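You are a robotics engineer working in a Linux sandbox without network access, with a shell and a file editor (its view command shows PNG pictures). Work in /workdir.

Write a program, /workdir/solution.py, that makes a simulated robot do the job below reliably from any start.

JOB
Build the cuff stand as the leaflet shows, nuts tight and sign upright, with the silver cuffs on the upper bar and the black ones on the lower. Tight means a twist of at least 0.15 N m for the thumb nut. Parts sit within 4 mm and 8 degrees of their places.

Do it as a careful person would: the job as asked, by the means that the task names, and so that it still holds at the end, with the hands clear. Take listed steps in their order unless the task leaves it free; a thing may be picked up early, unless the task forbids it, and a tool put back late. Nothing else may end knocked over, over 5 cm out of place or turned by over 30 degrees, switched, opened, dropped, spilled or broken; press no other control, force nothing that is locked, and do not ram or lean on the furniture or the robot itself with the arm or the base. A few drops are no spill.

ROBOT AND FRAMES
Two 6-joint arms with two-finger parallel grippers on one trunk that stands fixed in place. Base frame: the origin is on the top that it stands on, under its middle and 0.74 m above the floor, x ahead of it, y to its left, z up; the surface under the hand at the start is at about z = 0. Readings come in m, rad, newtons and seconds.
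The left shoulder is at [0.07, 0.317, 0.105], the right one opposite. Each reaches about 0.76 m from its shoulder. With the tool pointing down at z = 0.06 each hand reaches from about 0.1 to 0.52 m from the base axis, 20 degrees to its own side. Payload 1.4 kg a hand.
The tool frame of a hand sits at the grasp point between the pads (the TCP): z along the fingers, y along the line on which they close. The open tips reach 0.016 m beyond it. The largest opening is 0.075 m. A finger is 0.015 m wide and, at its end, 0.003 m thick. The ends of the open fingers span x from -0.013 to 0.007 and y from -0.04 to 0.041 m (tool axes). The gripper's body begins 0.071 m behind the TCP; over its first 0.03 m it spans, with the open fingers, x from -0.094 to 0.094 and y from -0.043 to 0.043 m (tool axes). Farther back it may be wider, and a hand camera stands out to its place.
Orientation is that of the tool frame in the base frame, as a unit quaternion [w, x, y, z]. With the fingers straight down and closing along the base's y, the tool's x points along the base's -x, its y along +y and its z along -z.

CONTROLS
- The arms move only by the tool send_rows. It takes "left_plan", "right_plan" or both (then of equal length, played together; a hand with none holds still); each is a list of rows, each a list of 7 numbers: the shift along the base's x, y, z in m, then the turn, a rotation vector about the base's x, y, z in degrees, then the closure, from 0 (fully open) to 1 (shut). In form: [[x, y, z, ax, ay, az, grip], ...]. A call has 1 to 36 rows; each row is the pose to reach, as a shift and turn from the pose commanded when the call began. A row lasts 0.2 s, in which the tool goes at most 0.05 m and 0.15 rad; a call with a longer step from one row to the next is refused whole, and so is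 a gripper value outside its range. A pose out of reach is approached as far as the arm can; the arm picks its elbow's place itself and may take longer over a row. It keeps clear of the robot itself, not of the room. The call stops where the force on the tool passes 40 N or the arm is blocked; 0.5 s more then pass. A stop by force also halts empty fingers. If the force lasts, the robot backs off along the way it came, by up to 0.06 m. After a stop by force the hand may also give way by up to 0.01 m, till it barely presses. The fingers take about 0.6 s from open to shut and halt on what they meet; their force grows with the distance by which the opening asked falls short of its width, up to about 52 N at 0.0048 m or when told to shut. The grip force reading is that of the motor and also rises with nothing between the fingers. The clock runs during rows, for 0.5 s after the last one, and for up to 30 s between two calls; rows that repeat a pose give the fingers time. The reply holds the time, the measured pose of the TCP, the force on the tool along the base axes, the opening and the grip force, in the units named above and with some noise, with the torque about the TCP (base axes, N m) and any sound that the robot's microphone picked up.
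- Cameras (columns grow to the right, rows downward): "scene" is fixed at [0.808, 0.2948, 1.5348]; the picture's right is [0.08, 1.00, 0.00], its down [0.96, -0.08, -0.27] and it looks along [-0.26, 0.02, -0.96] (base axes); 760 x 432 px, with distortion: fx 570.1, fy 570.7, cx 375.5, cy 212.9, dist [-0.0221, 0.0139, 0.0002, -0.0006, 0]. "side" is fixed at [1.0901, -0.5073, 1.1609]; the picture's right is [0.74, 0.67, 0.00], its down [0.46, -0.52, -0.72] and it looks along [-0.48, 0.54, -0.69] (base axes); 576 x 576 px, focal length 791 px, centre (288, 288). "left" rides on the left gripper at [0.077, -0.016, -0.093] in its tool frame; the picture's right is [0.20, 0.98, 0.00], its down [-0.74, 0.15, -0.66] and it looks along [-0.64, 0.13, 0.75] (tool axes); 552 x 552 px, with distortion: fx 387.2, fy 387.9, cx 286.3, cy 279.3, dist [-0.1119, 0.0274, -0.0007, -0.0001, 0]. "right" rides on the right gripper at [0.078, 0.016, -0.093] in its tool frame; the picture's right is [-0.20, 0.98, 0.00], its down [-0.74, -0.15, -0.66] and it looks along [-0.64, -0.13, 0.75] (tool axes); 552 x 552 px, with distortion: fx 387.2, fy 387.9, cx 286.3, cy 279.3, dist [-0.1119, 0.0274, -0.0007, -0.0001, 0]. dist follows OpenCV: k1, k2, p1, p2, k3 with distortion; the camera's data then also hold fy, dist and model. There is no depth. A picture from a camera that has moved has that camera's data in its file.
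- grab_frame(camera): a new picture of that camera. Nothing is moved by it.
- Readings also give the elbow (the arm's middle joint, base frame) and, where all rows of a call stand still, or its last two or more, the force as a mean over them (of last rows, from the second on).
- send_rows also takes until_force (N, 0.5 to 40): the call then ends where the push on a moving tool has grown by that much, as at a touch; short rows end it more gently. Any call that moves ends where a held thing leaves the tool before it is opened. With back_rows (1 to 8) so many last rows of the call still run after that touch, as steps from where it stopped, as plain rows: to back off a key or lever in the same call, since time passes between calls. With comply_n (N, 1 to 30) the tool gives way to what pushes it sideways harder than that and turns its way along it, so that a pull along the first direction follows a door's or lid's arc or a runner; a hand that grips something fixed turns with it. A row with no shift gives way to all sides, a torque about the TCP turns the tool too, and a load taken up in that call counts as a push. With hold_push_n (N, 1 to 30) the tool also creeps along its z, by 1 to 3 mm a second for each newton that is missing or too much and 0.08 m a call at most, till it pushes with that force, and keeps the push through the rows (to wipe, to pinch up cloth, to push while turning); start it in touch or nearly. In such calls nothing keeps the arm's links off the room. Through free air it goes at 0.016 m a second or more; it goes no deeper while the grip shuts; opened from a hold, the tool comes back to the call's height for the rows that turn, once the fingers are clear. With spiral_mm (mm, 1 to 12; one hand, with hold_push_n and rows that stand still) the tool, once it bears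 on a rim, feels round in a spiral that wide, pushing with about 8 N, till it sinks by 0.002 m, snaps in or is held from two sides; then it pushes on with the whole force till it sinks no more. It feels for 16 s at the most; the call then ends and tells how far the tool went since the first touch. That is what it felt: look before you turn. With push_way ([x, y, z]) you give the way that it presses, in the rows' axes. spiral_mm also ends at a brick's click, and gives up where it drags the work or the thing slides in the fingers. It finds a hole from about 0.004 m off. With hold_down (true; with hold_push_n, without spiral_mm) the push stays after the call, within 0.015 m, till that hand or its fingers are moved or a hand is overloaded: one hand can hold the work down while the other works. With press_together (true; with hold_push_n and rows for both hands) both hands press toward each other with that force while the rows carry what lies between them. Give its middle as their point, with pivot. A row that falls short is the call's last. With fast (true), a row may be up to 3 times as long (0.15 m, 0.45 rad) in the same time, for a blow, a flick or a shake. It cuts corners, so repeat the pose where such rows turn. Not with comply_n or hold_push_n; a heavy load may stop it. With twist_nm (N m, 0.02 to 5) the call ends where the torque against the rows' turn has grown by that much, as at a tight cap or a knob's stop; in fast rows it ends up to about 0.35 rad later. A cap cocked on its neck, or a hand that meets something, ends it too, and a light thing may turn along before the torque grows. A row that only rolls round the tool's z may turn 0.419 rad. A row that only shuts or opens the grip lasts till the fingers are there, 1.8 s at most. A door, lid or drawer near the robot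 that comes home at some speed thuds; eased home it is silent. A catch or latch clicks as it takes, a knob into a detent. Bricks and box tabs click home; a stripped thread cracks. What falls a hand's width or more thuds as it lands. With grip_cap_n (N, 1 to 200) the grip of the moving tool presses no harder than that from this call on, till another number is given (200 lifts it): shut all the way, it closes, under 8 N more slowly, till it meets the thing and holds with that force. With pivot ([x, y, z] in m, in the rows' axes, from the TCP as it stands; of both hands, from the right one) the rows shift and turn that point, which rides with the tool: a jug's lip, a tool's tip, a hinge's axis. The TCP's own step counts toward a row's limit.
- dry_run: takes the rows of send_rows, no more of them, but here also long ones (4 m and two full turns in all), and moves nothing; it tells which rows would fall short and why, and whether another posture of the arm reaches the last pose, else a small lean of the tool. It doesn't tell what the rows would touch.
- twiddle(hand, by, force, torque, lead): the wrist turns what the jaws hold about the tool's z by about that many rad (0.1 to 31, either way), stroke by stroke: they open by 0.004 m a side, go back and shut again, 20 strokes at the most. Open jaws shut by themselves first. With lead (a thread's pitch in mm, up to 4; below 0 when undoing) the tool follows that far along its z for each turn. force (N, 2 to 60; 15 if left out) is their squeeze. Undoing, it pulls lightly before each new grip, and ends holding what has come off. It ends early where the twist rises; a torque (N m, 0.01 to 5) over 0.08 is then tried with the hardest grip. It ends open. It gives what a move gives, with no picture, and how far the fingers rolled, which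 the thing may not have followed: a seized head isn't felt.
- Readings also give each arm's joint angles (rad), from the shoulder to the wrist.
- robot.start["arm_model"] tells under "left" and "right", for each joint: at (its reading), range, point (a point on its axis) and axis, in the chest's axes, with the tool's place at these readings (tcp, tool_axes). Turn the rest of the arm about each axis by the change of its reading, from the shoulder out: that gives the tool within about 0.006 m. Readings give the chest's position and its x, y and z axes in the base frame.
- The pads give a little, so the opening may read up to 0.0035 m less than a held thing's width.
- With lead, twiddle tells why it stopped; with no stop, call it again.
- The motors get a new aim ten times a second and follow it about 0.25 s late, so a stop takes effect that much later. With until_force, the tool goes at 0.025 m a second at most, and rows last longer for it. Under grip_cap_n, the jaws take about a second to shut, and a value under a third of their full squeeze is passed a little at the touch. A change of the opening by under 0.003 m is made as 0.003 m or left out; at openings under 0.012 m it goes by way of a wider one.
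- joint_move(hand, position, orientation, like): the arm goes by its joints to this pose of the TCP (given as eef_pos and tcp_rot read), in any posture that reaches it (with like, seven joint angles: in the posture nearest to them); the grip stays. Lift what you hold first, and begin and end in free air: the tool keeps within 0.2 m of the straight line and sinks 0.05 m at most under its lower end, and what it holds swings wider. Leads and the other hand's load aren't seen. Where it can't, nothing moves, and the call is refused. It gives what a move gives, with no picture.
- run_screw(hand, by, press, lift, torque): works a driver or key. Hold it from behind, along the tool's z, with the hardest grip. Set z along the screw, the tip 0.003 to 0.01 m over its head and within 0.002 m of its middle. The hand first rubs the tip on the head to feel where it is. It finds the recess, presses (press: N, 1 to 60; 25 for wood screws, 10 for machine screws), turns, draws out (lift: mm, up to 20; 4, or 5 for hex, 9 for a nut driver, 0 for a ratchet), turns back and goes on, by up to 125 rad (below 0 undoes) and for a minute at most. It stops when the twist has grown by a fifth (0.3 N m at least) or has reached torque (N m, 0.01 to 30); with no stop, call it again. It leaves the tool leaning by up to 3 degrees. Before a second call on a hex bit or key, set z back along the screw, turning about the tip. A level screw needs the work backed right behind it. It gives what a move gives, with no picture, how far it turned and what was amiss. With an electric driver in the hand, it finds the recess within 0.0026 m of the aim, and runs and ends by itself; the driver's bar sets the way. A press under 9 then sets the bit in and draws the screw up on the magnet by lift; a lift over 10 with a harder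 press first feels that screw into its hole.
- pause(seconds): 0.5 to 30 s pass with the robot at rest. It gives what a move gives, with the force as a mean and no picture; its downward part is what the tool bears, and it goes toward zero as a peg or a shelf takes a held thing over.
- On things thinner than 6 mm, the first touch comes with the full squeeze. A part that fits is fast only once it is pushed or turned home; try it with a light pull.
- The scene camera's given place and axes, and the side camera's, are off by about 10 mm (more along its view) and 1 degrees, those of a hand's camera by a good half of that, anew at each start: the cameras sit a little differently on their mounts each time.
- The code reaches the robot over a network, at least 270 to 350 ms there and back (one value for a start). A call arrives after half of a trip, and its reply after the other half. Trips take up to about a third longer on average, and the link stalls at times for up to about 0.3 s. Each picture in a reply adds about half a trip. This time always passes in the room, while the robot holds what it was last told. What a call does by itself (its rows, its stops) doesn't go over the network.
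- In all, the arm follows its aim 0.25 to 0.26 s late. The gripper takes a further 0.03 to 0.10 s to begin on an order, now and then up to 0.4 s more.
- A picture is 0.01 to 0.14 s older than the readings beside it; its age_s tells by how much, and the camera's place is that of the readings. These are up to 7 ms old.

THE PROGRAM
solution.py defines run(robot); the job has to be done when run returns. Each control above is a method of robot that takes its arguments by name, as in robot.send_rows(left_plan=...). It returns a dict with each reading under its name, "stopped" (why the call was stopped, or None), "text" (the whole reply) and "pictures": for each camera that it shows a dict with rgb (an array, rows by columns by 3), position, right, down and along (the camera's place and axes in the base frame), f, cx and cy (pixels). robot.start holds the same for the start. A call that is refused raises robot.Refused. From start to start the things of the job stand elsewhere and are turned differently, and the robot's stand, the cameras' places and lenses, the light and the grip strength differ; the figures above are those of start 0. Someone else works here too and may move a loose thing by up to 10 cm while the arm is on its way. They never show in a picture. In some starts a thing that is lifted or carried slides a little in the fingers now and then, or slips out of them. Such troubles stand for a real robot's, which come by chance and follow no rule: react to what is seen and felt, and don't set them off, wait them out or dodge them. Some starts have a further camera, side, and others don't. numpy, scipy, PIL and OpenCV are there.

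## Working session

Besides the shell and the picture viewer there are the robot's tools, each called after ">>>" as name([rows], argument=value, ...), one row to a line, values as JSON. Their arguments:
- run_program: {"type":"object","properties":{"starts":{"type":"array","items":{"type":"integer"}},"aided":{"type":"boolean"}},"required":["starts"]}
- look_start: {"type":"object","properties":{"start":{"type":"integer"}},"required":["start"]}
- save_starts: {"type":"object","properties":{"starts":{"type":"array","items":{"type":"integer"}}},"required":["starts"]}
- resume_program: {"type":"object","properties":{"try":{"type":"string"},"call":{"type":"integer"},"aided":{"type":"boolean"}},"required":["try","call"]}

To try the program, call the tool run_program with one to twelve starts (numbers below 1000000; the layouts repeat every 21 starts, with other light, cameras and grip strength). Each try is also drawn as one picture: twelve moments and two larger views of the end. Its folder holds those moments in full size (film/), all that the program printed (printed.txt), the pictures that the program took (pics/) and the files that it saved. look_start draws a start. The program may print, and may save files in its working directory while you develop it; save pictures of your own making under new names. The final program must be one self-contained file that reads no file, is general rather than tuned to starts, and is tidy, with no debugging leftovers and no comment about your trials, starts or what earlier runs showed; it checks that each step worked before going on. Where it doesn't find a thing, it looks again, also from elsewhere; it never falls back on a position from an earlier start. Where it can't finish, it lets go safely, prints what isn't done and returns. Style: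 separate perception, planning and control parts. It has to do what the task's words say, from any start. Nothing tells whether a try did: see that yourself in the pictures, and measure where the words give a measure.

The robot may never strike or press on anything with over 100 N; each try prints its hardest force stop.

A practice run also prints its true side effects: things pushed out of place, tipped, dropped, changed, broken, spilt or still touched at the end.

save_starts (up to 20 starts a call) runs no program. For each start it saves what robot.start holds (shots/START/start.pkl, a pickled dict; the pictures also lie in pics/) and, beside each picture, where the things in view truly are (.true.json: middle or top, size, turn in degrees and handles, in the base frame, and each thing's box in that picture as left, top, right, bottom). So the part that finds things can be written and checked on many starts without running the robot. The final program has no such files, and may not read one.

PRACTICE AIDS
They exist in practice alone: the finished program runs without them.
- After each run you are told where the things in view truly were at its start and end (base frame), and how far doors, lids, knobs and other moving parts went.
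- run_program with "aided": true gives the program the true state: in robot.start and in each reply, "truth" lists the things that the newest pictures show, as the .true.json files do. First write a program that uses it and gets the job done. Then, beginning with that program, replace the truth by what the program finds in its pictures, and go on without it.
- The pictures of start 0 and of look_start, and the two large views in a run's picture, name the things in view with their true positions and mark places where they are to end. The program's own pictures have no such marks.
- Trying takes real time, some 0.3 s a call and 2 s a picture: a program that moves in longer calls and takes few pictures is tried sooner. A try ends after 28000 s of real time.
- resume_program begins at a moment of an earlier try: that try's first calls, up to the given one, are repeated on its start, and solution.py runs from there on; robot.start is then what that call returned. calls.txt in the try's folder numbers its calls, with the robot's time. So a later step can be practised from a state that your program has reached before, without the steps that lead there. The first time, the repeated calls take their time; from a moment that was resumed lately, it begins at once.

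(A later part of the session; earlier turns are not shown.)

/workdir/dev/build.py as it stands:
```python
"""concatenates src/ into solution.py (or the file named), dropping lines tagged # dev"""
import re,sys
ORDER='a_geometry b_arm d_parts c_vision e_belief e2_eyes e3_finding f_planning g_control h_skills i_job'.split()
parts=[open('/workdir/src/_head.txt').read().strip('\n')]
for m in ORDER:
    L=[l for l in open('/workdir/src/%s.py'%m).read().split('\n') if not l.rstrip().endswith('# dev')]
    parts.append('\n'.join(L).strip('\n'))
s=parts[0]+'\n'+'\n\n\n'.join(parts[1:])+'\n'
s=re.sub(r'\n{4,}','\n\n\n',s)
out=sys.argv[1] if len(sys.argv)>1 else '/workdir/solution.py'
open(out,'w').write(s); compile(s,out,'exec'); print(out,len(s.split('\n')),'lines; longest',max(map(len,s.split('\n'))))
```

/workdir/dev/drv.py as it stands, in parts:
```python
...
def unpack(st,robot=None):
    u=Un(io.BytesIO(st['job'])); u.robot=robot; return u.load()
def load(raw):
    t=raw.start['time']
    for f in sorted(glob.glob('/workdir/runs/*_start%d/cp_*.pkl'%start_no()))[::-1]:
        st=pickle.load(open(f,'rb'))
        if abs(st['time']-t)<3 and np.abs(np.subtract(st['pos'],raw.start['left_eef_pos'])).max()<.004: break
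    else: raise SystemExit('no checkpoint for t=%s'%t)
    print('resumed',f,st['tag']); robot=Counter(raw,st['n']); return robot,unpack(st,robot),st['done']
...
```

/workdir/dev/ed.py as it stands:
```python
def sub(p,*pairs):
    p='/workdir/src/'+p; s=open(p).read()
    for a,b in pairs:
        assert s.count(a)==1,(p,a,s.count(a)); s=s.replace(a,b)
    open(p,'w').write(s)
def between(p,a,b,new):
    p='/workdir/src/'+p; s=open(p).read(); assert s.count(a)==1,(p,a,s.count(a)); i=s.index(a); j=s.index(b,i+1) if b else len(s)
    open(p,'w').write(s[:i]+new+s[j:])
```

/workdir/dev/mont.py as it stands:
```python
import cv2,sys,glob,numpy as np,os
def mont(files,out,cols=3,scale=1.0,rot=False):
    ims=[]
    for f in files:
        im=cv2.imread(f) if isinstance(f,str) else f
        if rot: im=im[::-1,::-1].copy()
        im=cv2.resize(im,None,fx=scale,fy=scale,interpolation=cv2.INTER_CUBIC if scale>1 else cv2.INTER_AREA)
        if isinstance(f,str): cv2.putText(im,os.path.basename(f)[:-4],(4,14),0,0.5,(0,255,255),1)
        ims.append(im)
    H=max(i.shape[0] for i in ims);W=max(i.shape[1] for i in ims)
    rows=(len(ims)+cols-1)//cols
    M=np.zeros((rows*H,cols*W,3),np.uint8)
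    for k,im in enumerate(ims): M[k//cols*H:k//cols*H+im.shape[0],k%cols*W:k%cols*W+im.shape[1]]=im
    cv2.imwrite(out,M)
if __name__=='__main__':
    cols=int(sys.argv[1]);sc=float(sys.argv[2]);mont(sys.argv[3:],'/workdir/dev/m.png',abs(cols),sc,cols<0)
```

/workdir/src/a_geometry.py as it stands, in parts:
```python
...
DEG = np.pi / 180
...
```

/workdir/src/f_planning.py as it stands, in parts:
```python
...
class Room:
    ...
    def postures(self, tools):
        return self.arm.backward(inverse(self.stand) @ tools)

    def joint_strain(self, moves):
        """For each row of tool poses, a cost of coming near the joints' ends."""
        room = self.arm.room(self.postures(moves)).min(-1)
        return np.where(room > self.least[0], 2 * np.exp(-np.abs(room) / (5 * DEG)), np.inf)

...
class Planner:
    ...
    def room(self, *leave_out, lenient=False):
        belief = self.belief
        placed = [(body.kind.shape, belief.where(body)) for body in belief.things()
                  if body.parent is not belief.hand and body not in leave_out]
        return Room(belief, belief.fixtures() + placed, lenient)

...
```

```bash
cd /workdir && grep -n "arm.room(\|\.room(q\|self.limits" src/*.py; sed -n '/def true_postures/,/def stand/p' src/e_belief.py | head -30; grep -n "OFFSET_DOUBT" src/e_belief.py | head -2; grep -l "out of reach" runs/0[34]*/log.txt | head; python3 - <<'E'
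import sys; sys.path[:0]=['src','dev']
from drv import *
for f in sorted(glob.glob('runs/049_start*/')):
    c=sorted(glob.glob(f+'cp_*.pkl'))[-1]; j=unpack(pickle.load(open(c,'rb'))); print((j.belief.errors[0]/DEG).round(1))
print((j.belief.arm.limits/DEG).round())
E
```

```text
src/b_arm.py:22:        self.limits = np.array(model['range'])[self.joints]
src/b_arm.py:96:        low = np.maximum(self.limits[:, 0], [-1.9, -0.85, 0.42, -1.5, 0.25, -3])
src/b_arm.py:97:        high = np.minimum(self.limits[:, 1], [1.3, 2.0, 2.75, 2.0, 2.89, 3])
src/f_planning.py:63:        room = self.arm.room(self.postures(moves)).min(-1)
src/f_planning.py:177:            if self.room.arm.room(posture) > 4 * DEG:
src/f_planning.py:186:            best = np.argmax(gaps - 0.4 * to_go + 0.1 * np.minimum(self.room.arm.room(steps) - 5 * DEG, 0))
src/f_planning.py:229:            better = np.flatnonzero((risks < 0.99 * risks[0]) & (self.room.arm.room(tries) > 4 * DEG))
    def true_postures(self, readings):
        return readings + (self._error_terms(readings) * self.errors).sum(-2)

    def readings_for(self, postures):
        guess = 2 * postures - self.true_postures(postures)
        return guess + postures - self.true_postures(guess)

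    @property
    def stand(self):
64:    OFFSET_DOUBT = np.array([1.5, 1.5, 1.5, 2.5, 2.5, 2.5]) * DEG
73:        self.P = np.diag(np.r_[self.OFFSET_DOUBT, 0.7 * self.FLEX, 0.8 * self.PLAY, self.WOBBLE] ** 2)
runs/034_start6/log.txt
runs/035_start24/log.txt
runs/035_start34/log.txt
runs/036_start43/log.txt
runs/037_start45/log.txt
runs/037_start46/log.txt
runs/037_start49/log.txt
runs/037_start53/log.txt
runs/037_start56/log.txt
runs/043_start67/log.txt
[1.5 0.1 0.1 0.9 1.1 0.2]
[-0.1  0.6 -0.2 -0.3 -0.7 -1.9]
[-0.7 -0.1  0.2  0.5 -0.5 -1. ]
[-0.4  0.1 -0.5  1.6  0.2 -2.4]
[-0.3  0.   0.4  1.4 -0.9  1.4]
[ 1.   1.  -0.1  0.1 -0.3  4.5]
[ 0.7 -0.1  0.3  2.7 -0.7  3.8]
[-0.1  0.6  0.2  1.2  0.8 -0.8]
[ 1.1 -0.  -0.2  2.6 -1.   0.4]
[-0.9  0.2 -0.3 -2.8 -1.  -3.3]
[ 0.  -0.1 -0.4 -3.6 -1.5  3.8]
[-0.2  0.4 -0.2 -2.2 -1.2 -0.4]
[[-148.  173.]
 [ -88.  118.]
 [   2.  175.]
 [ -88.   88.]
 [   2.  178.]
 [-118.  118.]]
```

```bash
cd /workdir/dev && python3 - <<'E'
from ed import *
sub('f_planning.py',
("        room = self.arm.room(self.postures(moves)).min(-1)\n","        room = self.arm.room(self.postures(moves) - self.belief.errors[0]).min(-1)\n"))
E
python3 sim.py 72 77 > o1.txt 2>&1 & python3 sim.py 71 74 > o2.txt 2>&1; wait; cut -c1-60 o1.txt o2.txt; grep -h "\['" o1.txt o2.txt | sed 's/.*\[/[/'; cd .. && python3 dev/build.py && cp solution.py old/solution_051.py
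```

```text
72 OK | r 0.26 brg 21 rel -45 928s cpu 55s | carry 20.6 asid
77 OK | r 0.32 brg 17 rel 42 1017s cpu 54s | carry 15.1 asid
71 OK | r 0.26 brg 6 rel -52 889s cpu 43s | carry 14.5 @sign
74 OK | r 0.27 brg 28 rel 51 971s cpu 41s | carry 10.7 aside
['JOINT LIMIT']
/workdir/solution.py 2821 lines; longest 125
```

```bash
cd /workdir/dev && python3 - <<'E'
from ed import *
sub('f_planning.py',
("        room = self.arm.room(self.postures(moves) - self.belief.errors[0]).min(-1)\n","        room = self.joint_room(self.postures(moves)).min(-1)\n"),
("    def joint_strain(self, moves):\n","    def joint_room(self, postures):\n        return self.arm.room(postures - self.belief.errors[0])\n\n    def joint_strain(self, moves):\n"),
("self.room.arm.room(posture)","self.room.joint_room(posture)"),
("self.room.arm.room(steps)","self.room.joint_room(steps)"),
("self.room.arm.room(tries)","self.room.joint_room(tries)"))
E
python3 sim.py 72 > o1.txt 2>&1 & python3 sim.py 77 > o2.txt 2>&1; wait; cut -c1-60 o1.txt o2.txt; grep -h "\['" o1.txt o2.txt | sed 's/.*\[/[/'; cd .. && python3 dev/build.py && cp solution.py old/solution_051.py
```

```text
72 OK | r 0.26 brg 21 rel -45 925s cpu 51s | carry 20.6 asid
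77 OK | r 0.32 brg 17 rel 42 1024s cpu 59s | carry 14.3 asid
/workdir/solution.py 2824 lines; longest 125
```

>>> run_program(starts=[209,201,212,213,214,215,216,217,218,219,220,232])

```text
start 209: the program ran to its end; ended at 1476 s after 640 calls; force stops 0; side effects: none; picture: runs/051_start209/film.png
truly, at the start (base frame, m): stand base middle [0.306, 0.349, 0.022], turned 180.0 degrees; short post middle [0.31, 0.629, 0.019], turned -77.0 degrees; velvet bar middle [0.219, 0.068, 0.032], turned 115.0 degrees; black polish cuff middle [0.458, 0.227, 0.04], turned 37.0 degrees; black polish cuff middle [0.502, 0.008, 0.04], turned -47.0 degrees; tall post middle [0.24, 0.671, 0.019], turned -8.0 degrees; velvet bar middle [0.34, 0.13, 0.032], turned 90.0 degrees; silver cuff middle [0.517, 0.55, 0.04], turned 12.0 degrees; silver cuff middle [0.424, 0.773, 0.04], turned 59.0 degrees; cream sign middle [0.45, 0.47, 0.037], turned 90.0 degrees; thumb nut middle [0.488, 0.148, 0.015], turned -136.0 degrees; thumb nut middle [0.515, 0.398, 0.015], turned 19.0 degrees; green work board middle [0.355, 0.4, 0.005], turned 90.0 degrees; boxed cuff middle [0.235, -0.295, 0.034], turned 180.0 degrees; boxed cuff middle [0.235, -0.39, 0.034], turned 180.0 degrees; sign holder middle [0.45, 0.47, 0.016], turned 90.0 degrees
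truly, at the end (base frame, m): stand base middle [0.29, 0.42, 0.022], turned -98.0 degrees; short post middle [0.268, 0.423, 0.084], turned 80.0 degrees; velvet bar middle [0.341, 0.413, 0.203], turned -96.0 degrees; black polish cuff middle [0.26, 0.369, 0.113], turned 82.0 degrees; black polish cuff middle [0.276, 0.478, 0.113], turned 82.0 degrees; tall post middle [0.341, 0.413, 0.126], turned 80.0 degrees; velvet bar middle [0.268, 0.423, 0.118], turned -98.0 degrees; silver cuff middle [0.335, 0.358, 0.198], turned -97.0 degrees; silver cuff middle [0.348, 0.469, 0.198], turned 84.0 degrees; cream sign middle [0.227, 0.43, 0.048], turned 82.0 degrees; thumb nut middle [0.268, 0.423, 0.147], turned -111.0 degrees; thumb nut middle [0.341, 0.413, 0.232], turned 49.0 degrees; boxed cuff middle [0.235, -0.295, 0.034], turned 180.0 degrees; boxed cuff middle [0.235, -0.39, 0.034], turned 180.0 degrees
The cuff stand is built.

start 201: the program ran to its end; ended at 1247 s after 545 calls; force stops 0; side effects: none; picture: runs/051_start201/film.png
truly, at the start (base frame, m): stand base middle [0.295, 0.333, 0.022], turned 90.0 degrees; short post middle [0.31, 0.562, 0.019], turned -72.0 degrees; velvet bar middle [0.25, 0.063, 0.032], turned 90.0 degrees; black polish cuff middle [0.504, 0.179, 0.04], turned -127.0 degrees; black polish cuff middle [0.548, 0.053, 0.036], turned 11.0 degrees; tall post middle [0.24, 0.604, 0.019], turned -19.0 degrees; velvet bar middle [0.34, 0.063, 0.032], turned 90.0 degrees; silver cuff middle [0.508, 0.496, 0.04], turned -100.0 degrees; silver cuff middle [0.406, 0.611, 0.04], turned -108.0 degrees; cream sign middle [0.45, 0.403, 0.037], turned 90.0 degrees; thumb nut middle [0.362, 0.459, 0.015],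 turned -6.0 degrees; thumb nut middle [0.359, 0.54, 0.015], turned -20.0 degrees; cuff stand leaflet middle [0.07, 0.645, 0.133], turned 90.0 degrees; boxed cuff middle [0.235, -0.345, 0.034], turned 180.0 degrees; boxed cuff middle [0.235, -0.44, 0.034], turned 180.0 degrees; green work board middle [0.355, 0.333, 0.005], turned 90.0 degrees
truly, at the end (base frame, m): stand base middle [0.33, 0.328, 0.022], turned -39.0 degrees; short post middle [0.316, 0.311, 0.084], turned -38.0 degrees; velvet bar middle [0.316, 0.311, 0.118], turned 140.0 degrees; black polish cuff middle [0.36, 0.275, 0.113], turned -40.0 degrees; black polish cuff middle [0.274, 0.346, 0.113], turned 140.0 degrees; tall post middle [0.363, 0.368, 0.126], turned -39.0 degrees; velvet bar middle [0.363, 0.368, 0.203], turned 141.0 degrees; silver cuff middle [0.319, 0.404, 0.198], turned -38.0 degrees; silver cuff middle [0.407, 0.333, 0.198], turned 141.0 degrees; cream sign middle [0.292, 0.279, 0.047], turned -39.0 degrees; thumb nut middle [0.363, 0.368, 0.232], turned 65.0 degrees; thumb nut middle [0.316, 0.311, 0.147], turned -99.0 degrees; boxed cuff middle [0.235, -0.345, 0.034], turned 180.0 degrees; boxed cuff middle [0.235, -0.44, 0.034], turned 180.0 degrees
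The cuff stand is built.

start 212: the program ran to its end; ended at 1373 s after 585 calls; force stops 0; side effects: none; picture: runs/051_start212/film.png
truly, at the start (base frame, m): stand base middle [0.286, 0.338, 0.022], turned -72.0 degrees; short post middle [0.31, 0.579, 0.019], turned -71.0 degrees; velvet bar middle [0.19, 0.071, 0.032], turned 114.0 degrees; black polish cuff middle [0.524, -0.009, 0.04], turned -178.0 degrees; black polish cuff middle [0.521, 0.297, 0.04], turned 128.0 degrees; tall post middle [0.24, 0.621, 0.019], turned -13.0 degrees; velvet bar middle [0.342, -0.022, 0.032], turned 115.0 degrees; silver cuff middle [0.452, 0.633, 0.04], turned -101.0 degrees; silver cuff middle [0.377, 0.744, 0.04], turned -114.0 degrees; cream sign middle [0.45, 0.42, 0.037], turned 90.0 degrees; thumb nut middle [0.498, 0.498, 0.015], turned -150.0 degrees; thumb nut middle [0.52, 0.101, 0.015], turned 131.0 degrees; cuff stand leaflet middle [0.036, 0.616, 0.133], turned 93.0 degrees; boxed cuff middle [0.235, -0.345, 0.034], turned 180.0 degrees; boxed cuff middle [0.235, -0.44, 0.034], turned 180.0 degrees; green work board middle [0.355, 0.35, 0.005], turned 90.0 degrees
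truly, at the end (base frame, m): stand base middle [0.353, 0.277, 0.022], turned -52.0 degrees; short post middle [0.336, 0.264, 0.084], turned -51.0 degrees; velvet bar middle [0.394, 0.309, 0.203], turned -52.0 degrees; black polish cuff middle [0.371, 0.219, 0.113], turned 128.0 degrees; black polish cuff middle [0.301, 0.307, 0.113], turned 128.0 degrees; tall post middle [0.394, 0.31, 0.126], turned -54.0 degrees; velvet bar middle [0.335, 0.264, 0.118], turned 128.0 degrees; silver cuff middle [0.428, 0.265, 0.198], turned 128.0 degrees; silver cuff middle [0.359, 0.354, 0.198], turned 128.0 degrees; cream sign middle [0.304, 0.238, 0.048], turned -52.0 degrees; thumb nut middle [0.336, 0.264, 0.147], turned 167.0 degrees; thumb nut middle [0.394, 0.31, 0.232], turned 170.0 degrees; boxed cuff middle [0.235, -0.345, 0.034], turned 180.0 degrees; boxed cuff middle [0.235, -0.44, 0.034], turned 180.0 degrees; sign holder middle [0.45, 0.42, 0.016], turned 90.0 degrees; green work board middle [0.355, 0.35, 0.005], turned 90.0 degrees
short post: the silver cuff seems to have been moved
The cuff stand is built.

start 213: the program ran to its end; ended at 622 s after 286 calls; force stops 0; side effects: cs bar0 is still touched; picture: runs/051_start213/film.png
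truly, at the start (base frame, m): stand base middle [0.295, 0.35, 0.022], turned 90.0 degrees; short post middle [0.31, 0.579, 0.019], turned -75.0 degrees; velvet bar middle [0.212, 0.126, 0.032], turned 131.0 degrees; black polish cuff middle [0.457, 0.167, 0.04], turned -151.0 degrees; black polish cuff middle [0.505, 0.332, 0.04], turned -174.0 degrees; tall post middle [0.24, 0.621, 0.019], turned -18.0 degrees; velvet bar middle [0.45, -0.019, 0.032], turned -161.0 degrees; silver cuff middle [0.449, 0.523, 0.04], turned -10.0 degrees; silver cuff middle [0.479, 0.681, 0.04], turned 133.0 degrees; cream sign middle [0.45, 0.42, 0.037], turned 90.0 degrees; thumb nut middle [0.341, 0.101, 0.015], turned -57.0 degrees; thumb nut middle [0.399, 0.247, 0.015], turned 89.0 degrees; green work board middle [0.355, 0.35, 0.005], turned 90.0 degrees; sign holder middle [0.45, 0.42, 0.016], turned 90.0 degrees; boxed cuff middle [0.235, -0.345, 0.034], turned 180.0 degrees; boxed cuff middle [0.235, -0.44, 0.034], turned 180.0 degrees
truly, at the end (base frame, m): stand base middle [0.322, 0.319, 0.022], turned -127.0 degrees; short post middle [0.304, 0.332, 0.084], turned 52.0 degrees; velvet bar middle [0.272, 0.086, 0.394], turned 133.0 degrees; black polish cuff middle [0.457, 0.167, 0.04], turned -151.0 degrees; black polish cuff middle [0.255, 0.468, 0.04], turned -93.0 degrees; tall post middle [0.363, 0.287, 0.126], turned 52.0 degrees; velvet bar middle [0.305, 0.332, 0.118], turned -128.0 degrees; silver cuff middle [0.449, 0.523, 0.04], turned -10.0 degrees; silver cuff middle [0.479, 0.681, 0.04], turned 133.0 degrees; cream sign middle [0.272, 0.357, 0.048], turned 53.0 degrees; thumb nut middle [0.341, 0.101, 0.015], turned -57.0 degrees; thumb nut middle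 [0.35, 0.022, 0.015], turned 63.0 degrees; boxed cuff middle [0.235, -0.345, 0.034], turned 180.0 degrees; boxed cuff middle [0.235, -0.44, 0.034], turned 180.0 degrees
upper bar: the bar does not show in the fingers
upper bar: the bar does not show in the fingers
upper bar: the bar does not show in the fingers
upper bar: the bar does not show in the fingers
upper bar: the bar does not show in the fingers
upper bar: the bar does not show in the fingers
Not done: upper bar, lower nut, upper nut, first silver cuff, second silver cuff, first black cuff, second black cuff, last check

start 214: the program ran to its end; ended at 1480 s after 631 calls; force stops 0; side effects: none; picture: runs/051_start214/film.png
truly, at the start (base frame, m): stand base middle [0.247, 0.471, 0.022], turned 90.0 degrees; short post middle [0.262, 0.7, 0.019], turned -72.0 degrees; velvet bar middle [0.199, 0.238, 0.032], turned 74.0 degrees; black polish cuff middle [0.368, 0.223, 0.04], turned 65.0 degrees; black polish cuff middle [0.405, 0.136, 0.04], turned 126.0 degrees; tall post middle [0.192, 0.742, 0.019], turned -16.0 degrees; velvet bar middle [0.293, 0.201, 0.032], turned 90.0 degrees; silver cuff middle [0.404, 0.348, 0.04], turned 42.0 degrees; silver cuff middle [0.29, 0.818, 0.04], turned -157.0 degrees; cream sign middle [0.402, 0.542, 0.037], turned 90.0 degrees; thumb nut middle [0.435, 0.487, 0.015], turned -91.0 degrees; thumb nut middle [0.451, 0.731, 0.015], turned -87.0 degrees; cuff stand leaflet middle [-0.039, 0.736, 0.133], turned 79.0 degrees; boxed cuff middle [0.185, -0.34, 0.034], turned 180.0 degrees; boxed cuff middle [0.185, -0.245, 0.034], turned 180.0 degrees; green work board middle [0.307, 0.471, 0.005], turned 90.0 degrees
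truly, at the end (base frame, m): stand base middle [0.281, 0.45, 0.022], turned -26.0 degrees; short post middle [0.271, 0.43, 0.084], turned -26.0 degrees; velvet bar middle [0.271, 0.43, 0.118], turned -27.0 degrees; black polish cuff middle [0.22, 0.456, 0.113], turned 153.0 degrees; black polish cuff middle [0.32, 0.406, 0.113], turned 153.0 degrees; tall post middle [0.304, 0.497, 0.126], turned -26.0 degrees; velvet bar middle [0.304, 0.497, 0.203], turned 154.0 degrees; silver cuff middle [0.254, 0.521, 0.198], turned 154.0 degrees; silver cuff middle [0.354, 0.472, 0.198], turned 154.0 degrees; cream sign middle [0.254, 0.395, 0.047], turned -26.0 degrees; thumb nut middle [0.304, 0.497, 0.232], turned 133.0 degrees; thumb nut middle [0.271, 0.43, 0.147], turned -89.0 degrees; boxed cuff middle [0.185, -0.34, 0.034], turned 180.0 degrees; boxed cuff middle [0.185, -0.245, 0.034], turned 180.0 degrees
The cuff stand is built.

start 215: the program ran to its end; ended at 1398 s after 580 calls; force stops 0; side effects: none; picture: runs/051_start215/film.png
truly, at the start (base frame, m): stand base middle [0.243, 0.305, 0.022], turned 177.0 degrees; short post middle [0.31, 0.579, 0.019], turned -57.0 degrees; velvet bar middle [0.25, 0.08, 0.032], turned 90.0 degrees; black polish cuff middle [0.425, 0.192, 0.04], turned 36.0 degrees; black polish cuff middle [0.446, -0.039, 0.04], turned 165.0 degrees; tall post middle [0.24, 0.621, 0.019], turned -4.0 degrees; velvet bar middle [0.347, -0.007, 0.032], turned -101.0 degrees; silver cuff middle [0.378, 0.517, 0.04], turned 125.0 degrees; silver cuff middle [0.546, 0.396, 0.036], turned 169.0 degrees; cream sign middle [0.45, 0.42, 0.037], turned 90.0 degrees; thumb nut middle [0.338, 0.439, 0.015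], turned -105.0 degrees; thumb nut middle [0.519, 0.564, 0.015], turned -57.0 degrees; cuff stand leaflet middle [0.014, 0.653, 0.133], turned 87.0 degrees; boxed cuff middle [0.235, -0.345, 0.034], turned 180.0 degrees; boxed cuff middle [0.235, -0.44, 0.034], turned 180.0 degrees; green work board middle [0.355, 0.35, 0.005], turned 90.0 degrees
truly, at the end (base frame, m): stand base middle [0.345, 0.294, 0.022], turned -141.0 degrees; short post middle [0.331, 0.311, 0.084], turned -52.0 degrees; velvet bar middle [0.377, 0.253, 0.203], turned -140.0 degrees; black polish cuff middle [0.375, 0.345, 0.113], turned 39.0 degrees; black polish cuff middle [0.289, 0.277, 0.113], turned -142.0 degrees; tall post middle [0.377, 0.253, 0.126], turned 37.0 degrees; velvet bar middle [0.331, 0.31, 0.118], turned 38.0 degrees; silver cuff middle [0.42, 0.289, 0.198], turned -141.0 degrees; silver cuff middle [0.336, 0.219, 0.198], turned -140.0 degrees; cream sign middle [0.305, 0.341, 0.048], turned 39.0 degrees; thumb nut middle [0.377, 0.253, 0.232], turned 171.0 degrees; thumb nut middle [0.331, 0.311, 0.147], turned -139.0 degrees; boxed cuff middle [0.235, -0.345, 0.034], turned 180.0 degrees; boxed cuff middle [0.235, -0.44, 0.034], turned 180.0 degrees; sign holder middle [0.451, 0.42, 0.016], turned 90.0 degrees; green work board middle [0.356, 0.35, 0.005], turned 90.0 degrees
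lower bar: the bar is not where it was
The cuff stand is built.

start 216: the program ran to its end; ended at 1438 s after 605 calls; force stops 0; side effects: none; picture: runs/051_start216/film.png
truly, at the start (base frame, m): stand base middle [0.302, 0.299, 0.022], turned 90.0 degrees; short post middle [0.317, 0.528, 0.019], turned -75.0 degrees; velvet bar middle [0.174, 0.049, 0.028], turned 95.0 degrees; black polish cuff middle [0.503, 0.12, 0.04], turned -110.0 degrees; black polish cuff middle [0.492, -0.028, 0.04], turned -156.0 degrees; tall post middle [0.248, 0.57, 0.019], turned -16.0 degrees; velvet bar middle [0.364, -0.074, 0.032], turned 101.0 degrees; silver cuff middle [0.44, 0.446, 0.04], turned -88.0 degrees; silver cuff middle [0.409, 0.623, 0.04], turned -51.0 degrees; cream sign middle [0.457, 0.369, 0.037], turned 90.0 degrees; thumb nut middle [0.482, 0.056, 0.015], turned -101.0 degrees; thumb nut middle [0.438, 0.063, 0.015], turned 94.0 degrees; cuff stand leaflet middle [0.035, 0.686, 0.133], turned 97.0 degrees; boxed cuff middle [0.235, -0.345, 0.034], turned 180.0 degrees; boxed cuff middle [0.235, -0.44, 0.034], turned 180.0 degrees; sign holder middle [0.457, 0.369, 0.016], turned 90.0 degrees
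truly, at the end (base frame, m): stand base middle [0.345, 0.225, 0.022], turned -53.0 degrees; short post middle [0.328, 0.211, 0.084], turned 37.0 degrees; velvet bar middle [0.387, 0.256, 0.203], turned 128.0 degrees; black polish cuff middle [0.296, 0.255, 0.113], turned 127.0 degrees; black polish cuff middle [0.361, 0.166, 0.113], turned 127.0 degrees; tall post middle [0.387, 0.256, 0.126], turned -55.0 degrees; velvet bar middle [0.328, 0.211, 0.118], turned 127.0 degrees; silver cuff middle [0.421, 0.212, 0.198], turned 127.0 degrees; silver cuff middle [0.353, 0.299, 0.198], turned -52.0 degrees; cream sign middle [0.295, 0.187, 0.048], turned -53.0 degrees; thumb nut middle [0.387, 0.256, 0.232], turned 162.0 degrees; thumb nut middle [0.328, 0.211, 0.147], turned 82.0 degrees; boxed cuff middle [0.235, -0.345, 0.034], turned 180.0 degrees; boxed cuff middle [0.235, -0.44, 0.034], turned 180.0 degrees; sign holder middle [0.457, 0.369, 0.016], turned 90.0 degrees
lower bar: the bar is not where it was
The cuff stand is built.

start 217: the program ran to its end; ended at 1206 s after 489 calls; force stops 0; side effects: none; picture: runs/051_start217/film.png
truly, at the start (base frame, m): stand base middle [0.256, 0.388, 0.022], turned -77.0 degrees; short post middle [0.26, 0.629, 0.019], turned -73.0 degrees; velvet bar middle [0.174, 0.138, 0.032], turned -94.0 degrees; black polish cuff middle [0.366, 0.172, 0.04], turned 23.0 degrees; black polish cuff middle [0.389, -0.006, 0.04], turned 153.0 degrees; tall post middle [0.19, 0.671, 0.019], turned -15.0 degrees; velvet bar middle [0.29, 0.13, 0.032], turned 90.0 degrees; silver cuff middle [0.469, 0.607, 0.04], turned 21.0 degrees; silver cuff middle [0.366, 0.669, 0.04], turned 99.0 degrees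; cream sign middle [0.4, 0.47, 0.037], turned 90.0 degrees; thumb nut middle [0.484, 0.301, 0.011], turned -5.0 degrees; thumb nut middle [0.3, 0.558, 0.015], turned 23.0 degrees; cuff stand leaflet middle [-0.009, 0.648, 0.133], turned 87.0 degrees; boxed cuff middle [0.185, -0.295, 0.034], turned 180.0 degrees; green work board middle [0.305, 0.4, 0.005], turned 90.0 degrees; boxed cuff middle [0.185, -0.39, 0.034], turned 180.0 degrees
truly, at the end (base frame, m): stand base middle [0.341, 0.353, 0.022], turned -32.0 degrees; short post middle [0.329, 0.335, 0.084], turned -31.0 degrees; velvet bar middle [0.369, 0.397, 0.203], turned 148.0 degrees; black polish cuff middle [0.366, 0.172, 0.04], turned 23.0 degrees; black polish cuff middle [0.389, -0.006, 0.04], turned 153.0 degrees; tall post middle [0.369, 0.397, 0.126], turned -34.0 degrees; velvet bar middle [0.329, 0.335, 0.118], turned 148.0 degrees; silver cuff middle [0.328, 0.563, 0.032], turned -35.0 degrees; silver cuff middle [0.334, 0.567, 0.077], turned 56.0 degrees; cream sign middle [0.308, 0.299, 0.048], turned -32.0 degrees; thumb nut middle [0.369, 0.397, 0.232], turned -128.0 degrees; thumb nut middle [0.329, 0.335, 0.147], turned 57.0 degrees; boxed cuff middle [0.185, -0.295, 0.034], turned 180.0 degrees; boxed cuff middle [0.185, -0.39, 0.034], turned 180.0 degrees
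first silver cuff: the silver cuff seems to have been moved
first silver cuff: the arm was stopped (stopped in row 18 (left hand): the held thing left the tool; the commanded pose is now the measured one)
first silver cuff: the silver cuff does not show in the fingers
first silver cuff: the silver cuff does not show in the fingers
first silver cuff: the silver cuff has slid too far in the fingers
first silver cuff: the silver cuff has slid too far in the fingers
withdrawing: the arm was stopped (stopped in row 26 (left hand): the held thing left the tool; the commanded pose is now the measured one)
Not done: first silver cuff, second silver cuff, first black cuff, second black cuff, last check

start 218: the program ran to its end; ended at 1361 s after 582 calls; force stops 0; side effects: none; picture: runs/051_start218/film.png
truly, at the start (base frame, m): stand base middle [0.271, 0.291, 0.022], turned -178.0 degrees; short post middle [0.31, 0.579, 0.019], turned -67.0 degrees; velvet bar middle [0.25, 0.08, 0.032], turned 90.0 degrees; black polish cuff middle [0.537, 0.175, 0.038], turned -135.0 degrees; black polish cuff middle [0.478, 0.008, 0.04], turned -45.0 degrees; tall post middle [0.24, 0.621, 0.019], turned -8.0 degrees; velvet bar middle [0.34, 0.08, 0.032], turned 90.0 degrees; silver cuff middle [0.41, 0.553, 0.04], turned 19.0 degrees; silver cuff middle [0.404, 0.676, 0.04], turned 88.0 degrees; cream sign middle [0.45, 0.42, 0.037], turned 90.0 degrees; thumb nut middle [0.509, 0.422, 0.015], turned -47.0 degrees; thumb nut middle [0.511, 0.524, 0.015], turned -102.0 degrees; cuff stand leaflet middle [0.023, 0.632, 0.133], turned 92.0 degrees; boxed cuff middle [0.235, -0.345, 0.034], turned 180.0 degrees; green work board middle [0.355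, 0.35, 0.005], turned 90.0 degrees; sign holder middle [0.45, 0.42, 0.016], turned 90.0 degrees
truly, at the end (base frame, m): stand base middle [0.299, 0.378, 0.022], turned -118.0 degrees; short post middle [0.28, 0.388, 0.084], turned 62.0 degrees; velvet bar middle [0.345, 0.354, 0.203], turned 61.0 degrees; black polish cuff middle [0.307, 0.438, 0.113], turned -118.0 degrees; black polish cuff middle [0.253, 0.34, 0.113], turned 62.0 degrees; tall post middle [0.345, 0.353, 0.126], turned 63.0 degrees; velvet bar middle [0.28, 0.389, 0.118], turned -119.0 degrees; silver cuff middle [0.32, 0.307, 0.198], turned 61.0 degrees; silver cuff middle [0.372, 0.403, 0.198], turned 61.0 degrees; cream sign middle [0.243, 0.409, 0.047], turned 62.0 degrees; thumb nut middle [0.28, 0.388, 0.147], turned -72.0 degrees; thumb nut middle [0.345, 0.353, 0.232], turned 177.0 degrees; boxed cuff middle [0.235, -0.345, 0.034], turned 180.0 degrees
upper bar: the arm was stopped (stopped in row 11 (left hand): the held thing left the tool; the commanded pose is now the measured one)
The cuff stand is built.

start 219: the program ran to its end; ended at 1391 s after 605 calls; force stops 0; side effects: none; picture: runs/051_start219/film.png
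truly, at the start (base frame, m): stand base middle [0.296, 0.358, 0.022], turned 90.0 degrees; short post middle [0.31, 0.586, 0.019], turned -71.0 degrees; velvet bar middle [0.164, 0.127, 0.027], turned 93.0 degrees; black polish cuff middle [0.504, 0.212, 0.04], turned 173.0 degrees; black polish cuff middle [0.41, 0.031, 0.04], turned 165.0 degrees; tall post middle [0.24, 0.629, 0.019], turned -18.0 degrees; velvet bar middle [0.343, 0.088, 0.032], turned 90.0 degrees; silver cuff middle [0.418, 0.584, 0.04], turned -121.0 degrees; silver cuff middle [0.306, 0.739, 0.04], turned 162.0 degrees; cream sign middle [0.451, 0.429, 0.037], turned 90.0 degrees; thumb nut middle [0.534, 0.089, 0.012], turned 60.0 degrees; thumb nut middle [0.413, 0.237, 0.015], turned 150.0 degrees; green work board middle [0.356, 0.358, 0.005], turned 90.0 degrees; sign holder middle [0.451, 0.429, 0.016], turned 90.0 degrees; boxed cuff middle [0.235, -0.345, 0.034], turned 180.0 degrees; boxed cuff middle [0.235, -0.44, 0.034], turned 180.0 degrees
truly, at the end (base frame, m): stand base middle [0.328, 0.352, 0.022], turned -38.0 degrees; short post middle [0.314, 0.335, 0.084], turned 51.0 degrees; velvet bar middle [0.36, 0.393, 0.203], turned -39.0 degrees; black polish cuff middle [0.358, 0.3, 0.113], turned 141.0 degrees; black polish cuff middle [0.27, 0.371, 0.113], turned 142.0 degrees; tall post middle [0.36, 0.393, 0.126], turned -40.0 degrees; velvet bar middle [0.315, 0.335, 0.118], turned 141.0 degrees; silver cuff middle [0.403, 0.359, 0.198], turned 141.0 degrees; silver cuff middle [0.316, 0.429, 0.198], turned 141.0 degrees; cream sign middle [0.289, 0.301, 0.047], turned -38.0 degrees; thumb nut middle [0.314, 0.335, 0.147], turned 83.0 degrees; thumb nut middle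 [0.36, 0.393, 0.232], turned -109.0 degrees; boxed cuff middle [0.235, -0.345, 0.034], turned 180.0 degrees; boxed cuff middle [0.235, -0.44, 0.034], turned 180.0 degrees
The cuff stand is built.

start 220: the program ran to its end; ended at 1386 s after 575 calls; force stops 0; side effects: none; picture: runs/051_start220/film.png
truly, at the start (base frame, m): stand base middle [0.249, 0.336, 0.022], turned 90.0 degrees; short post middle [0.266, 0.564, 0.019], turned -71.0 degrees; velvet bar middle [0.203, 0.066, 0.032], turned 90.0 degrees; black polish cuff middle [0.412, 0.152, 0.04], turned -179.0 degrees; black polish cuff middle [0.294, 0.188, 0.04], turned -78.0 degrees; tall post middle [0.196, 0.607, 0.019], turned -15.0 degrees; velvet bar middle [0.276, -0.021, 0.032], turned 97.0 degrees; silver cuff middle [0.407, 0.613, 0.04], turned -89.0 degrees; silver cuff middle [0.439, 0.726, 0.04], turned 50.0 degrees; cream sign middle [0.405, 0.405, 0.037], turned 90.0 degrees; thumb nut middle [0.392, 0.074, 0.015], turned -179.0 degrees; thumb nut middle [0.302, 0.483, 0.015], turned -17.0 degrees; sign holder middle [0.405, 0.405, 0.016], turned 90.0 degrees; green work board middle [0.309, 0.335, 0.005], turned 90.0 degrees; boxed cuff middle [0.185, -0.345, 0.034], turned 180.0 degrees; boxed cuff middle [0.185, -0.44, 0.034], turned 180.0 degrees
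truly, at the end (base frame, m): stand base middle [0.325, 0.317, 0.022], turned -41.0 degrees; short post middle [0.31, 0.3, 0.084], turned -41.0 degrees; velvet bar middle [0.359, 0.357, 0.203], turned 139.0 degrees; black polish cuff middle [0.27, 0.337, 0.113], turned -41.0 degrees; black polish cuff middle [0.352, 0.264, 0.113], turned -41.0 degrees; tall post middle [0.359, 0.357, 0.126], turned -41.0 degrees; velvet bar middle [0.31, 0.301, 0.118], turned 139.0 degrees; silver cuff middle [0.402, 0.319, 0.198], turned 139.0 degrees; silver cuff middle [0.317, 0.393, 0.198], turned -41.0 degrees; cream sign middle [0.283, 0.27, 0.048], turned 139.0 degrees; thumb nut middle [0.31, 0.3, 0.147], turned -145.0 degrees; thumb nut middle [0.359, 0.357, 0.232], turned -78.0 degrees; boxed cuff middle [0.185, -0.345, 0.034], turned 180.0 degrees; boxed cuff middle [0.185, -0.44, 0.034], turned 180.0 degrees
The cuff stand is built.

start 232: the program ran to its end; ended at 1364 s after 587 calls; force stops 0; side effects: none; picture: runs/051_start232/film.png
truly, at the start (base frame, m): stand base middle [0.345, 0.4, 0.022], turned 90.0 degrees; short post middle [0.36, 0.629, 0.019], turned -72.0 degrees; velvet bar middle [0.211, 0.303, 0.027], turned -89.0 degrees; black polish cuff middle [0.525, 0.229, 0.04], turned 14.0 degrees; black polish cuff middle [0.279, 0.044, 0.04], turned 94.0 degrees; tall post middle [0.29, 0.671, 0.019], turned -19.0 degrees; velvet bar middle [0.39, 0.13, 0.032], turned 90.0 degrees; silver cuff middle [0.428, 0.781, 0.04], turned -44.0 degrees; silver cuff middle [0.526, 0.774, 0.04], turned -141.0 degrees; cream sign middle [0.5, 0.47, 0.037], turned 90.0 degrees; thumb nut middle [0.464, 0.307, 0.015], turned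 -63.0 degrees; thumb nut middle [0.557, 0.135, 0.015], turned -125.0 degrees; boxed cuff middle [0.285, -0.295, 0.034], turned 180.0 degrees; green work board middle [0.405, 0.4, 0.005], turned 90.0 degrees; boxed cuff middle [0.285, -0.39, 0.034], turned 180.0 degrees; sign holder middle [0.5, 0.47, 0.016], turned 90.0 degrees
truly, at the end (base frame, m): stand base middle [0.345, 0.419, 0.022], turned -100.0 degrees; short post middle [0.324, 0.422, 0.084], turned 81.0 degrees; velvet bar middle [0.397, 0.41, 0.203], turned 82.0 degrees; black polish cuff middle [0.314, 0.368, 0.113], turned 80.0 degrees; black polish cuff middle [0.334, 0.477, 0.113], turned -101.0 degrees; tall post middle [0.397, 0.41, 0.126], turned 82.0 degrees; velvet bar middle [0.324, 0.422, 0.118], turned -100.0 degrees; silver cuff middle [0.405, 0.464, 0.198], turned -99.0 degrees; silver cuff middle [0.389, 0.356, 0.198], turned -98.0 degrees; cream sign middle [0.283, 0.43, 0.048], turned 80.0 degrees; thumb nut middle [0.397, 0.41, 0.232], turned -133.0 degrees; thumb nut middle [0.324, 0.422, 0.147], turned -67.0 degrees; boxed cuff middle [0.285, -0.295, 0.034], turned 180.0 degrees; boxed cuff middle [0.285, -0.39, 0.034], turned 180.0 degrees
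The cuff stand is built.
```

```bash
cd /workdir; P=runs/051_start213/pics; ls $P | grep png | sort -n | tail -24 | tr '\n' ' '; echo; ls runs/051_start217/pics | grep png | sort -n | tail -48 | tr '\n' ' '; python3 dev/mont.py 4 0.6 $(ls $P/*left.png | sort | tail -12)
```

```text
262_left.png 268_left.png 272_scene.png 273_left.png 276_scene.png 277_left.png 280_scene.png 281_left.png 284_scene.png 285_left.png 288_scene.png 289_left.png 292_scene.png 293_left.png 296_scene.png 297_left.png 300_scene.png 301_left.png 304_scene.png 305_left.png 308_scene.png 309_left.png 312_scene.png 313_left.png 
359_left.png 364_left.png 366_scene.png 367_left.png 373_left.png 375_scene.png 376_left.png 379_left.png 381_left.png 384_left.png 389_left.png 391_left.png 394_left.png 405_left.png 416_left.png 427_left.png 437_left.png 448_left.png 455_left.png 457_left.png 461_scene.png 463_left.png 465_scene.png 466_left.png 472_left.png 476_scene.png 477_left.png 480_left.png 481_scene.png 483_left.png 484_scene.png 486_left.png 487_scene.png 489_left.png 491_left.png 493_scene.png 494_left.png 500_left.png 504_scene.png 505_left.png 509_scene.png 510_left.png 514_scene.png 515_left.png 519_scene.png 520_left.png 524_scene.png 525_left.png 
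```

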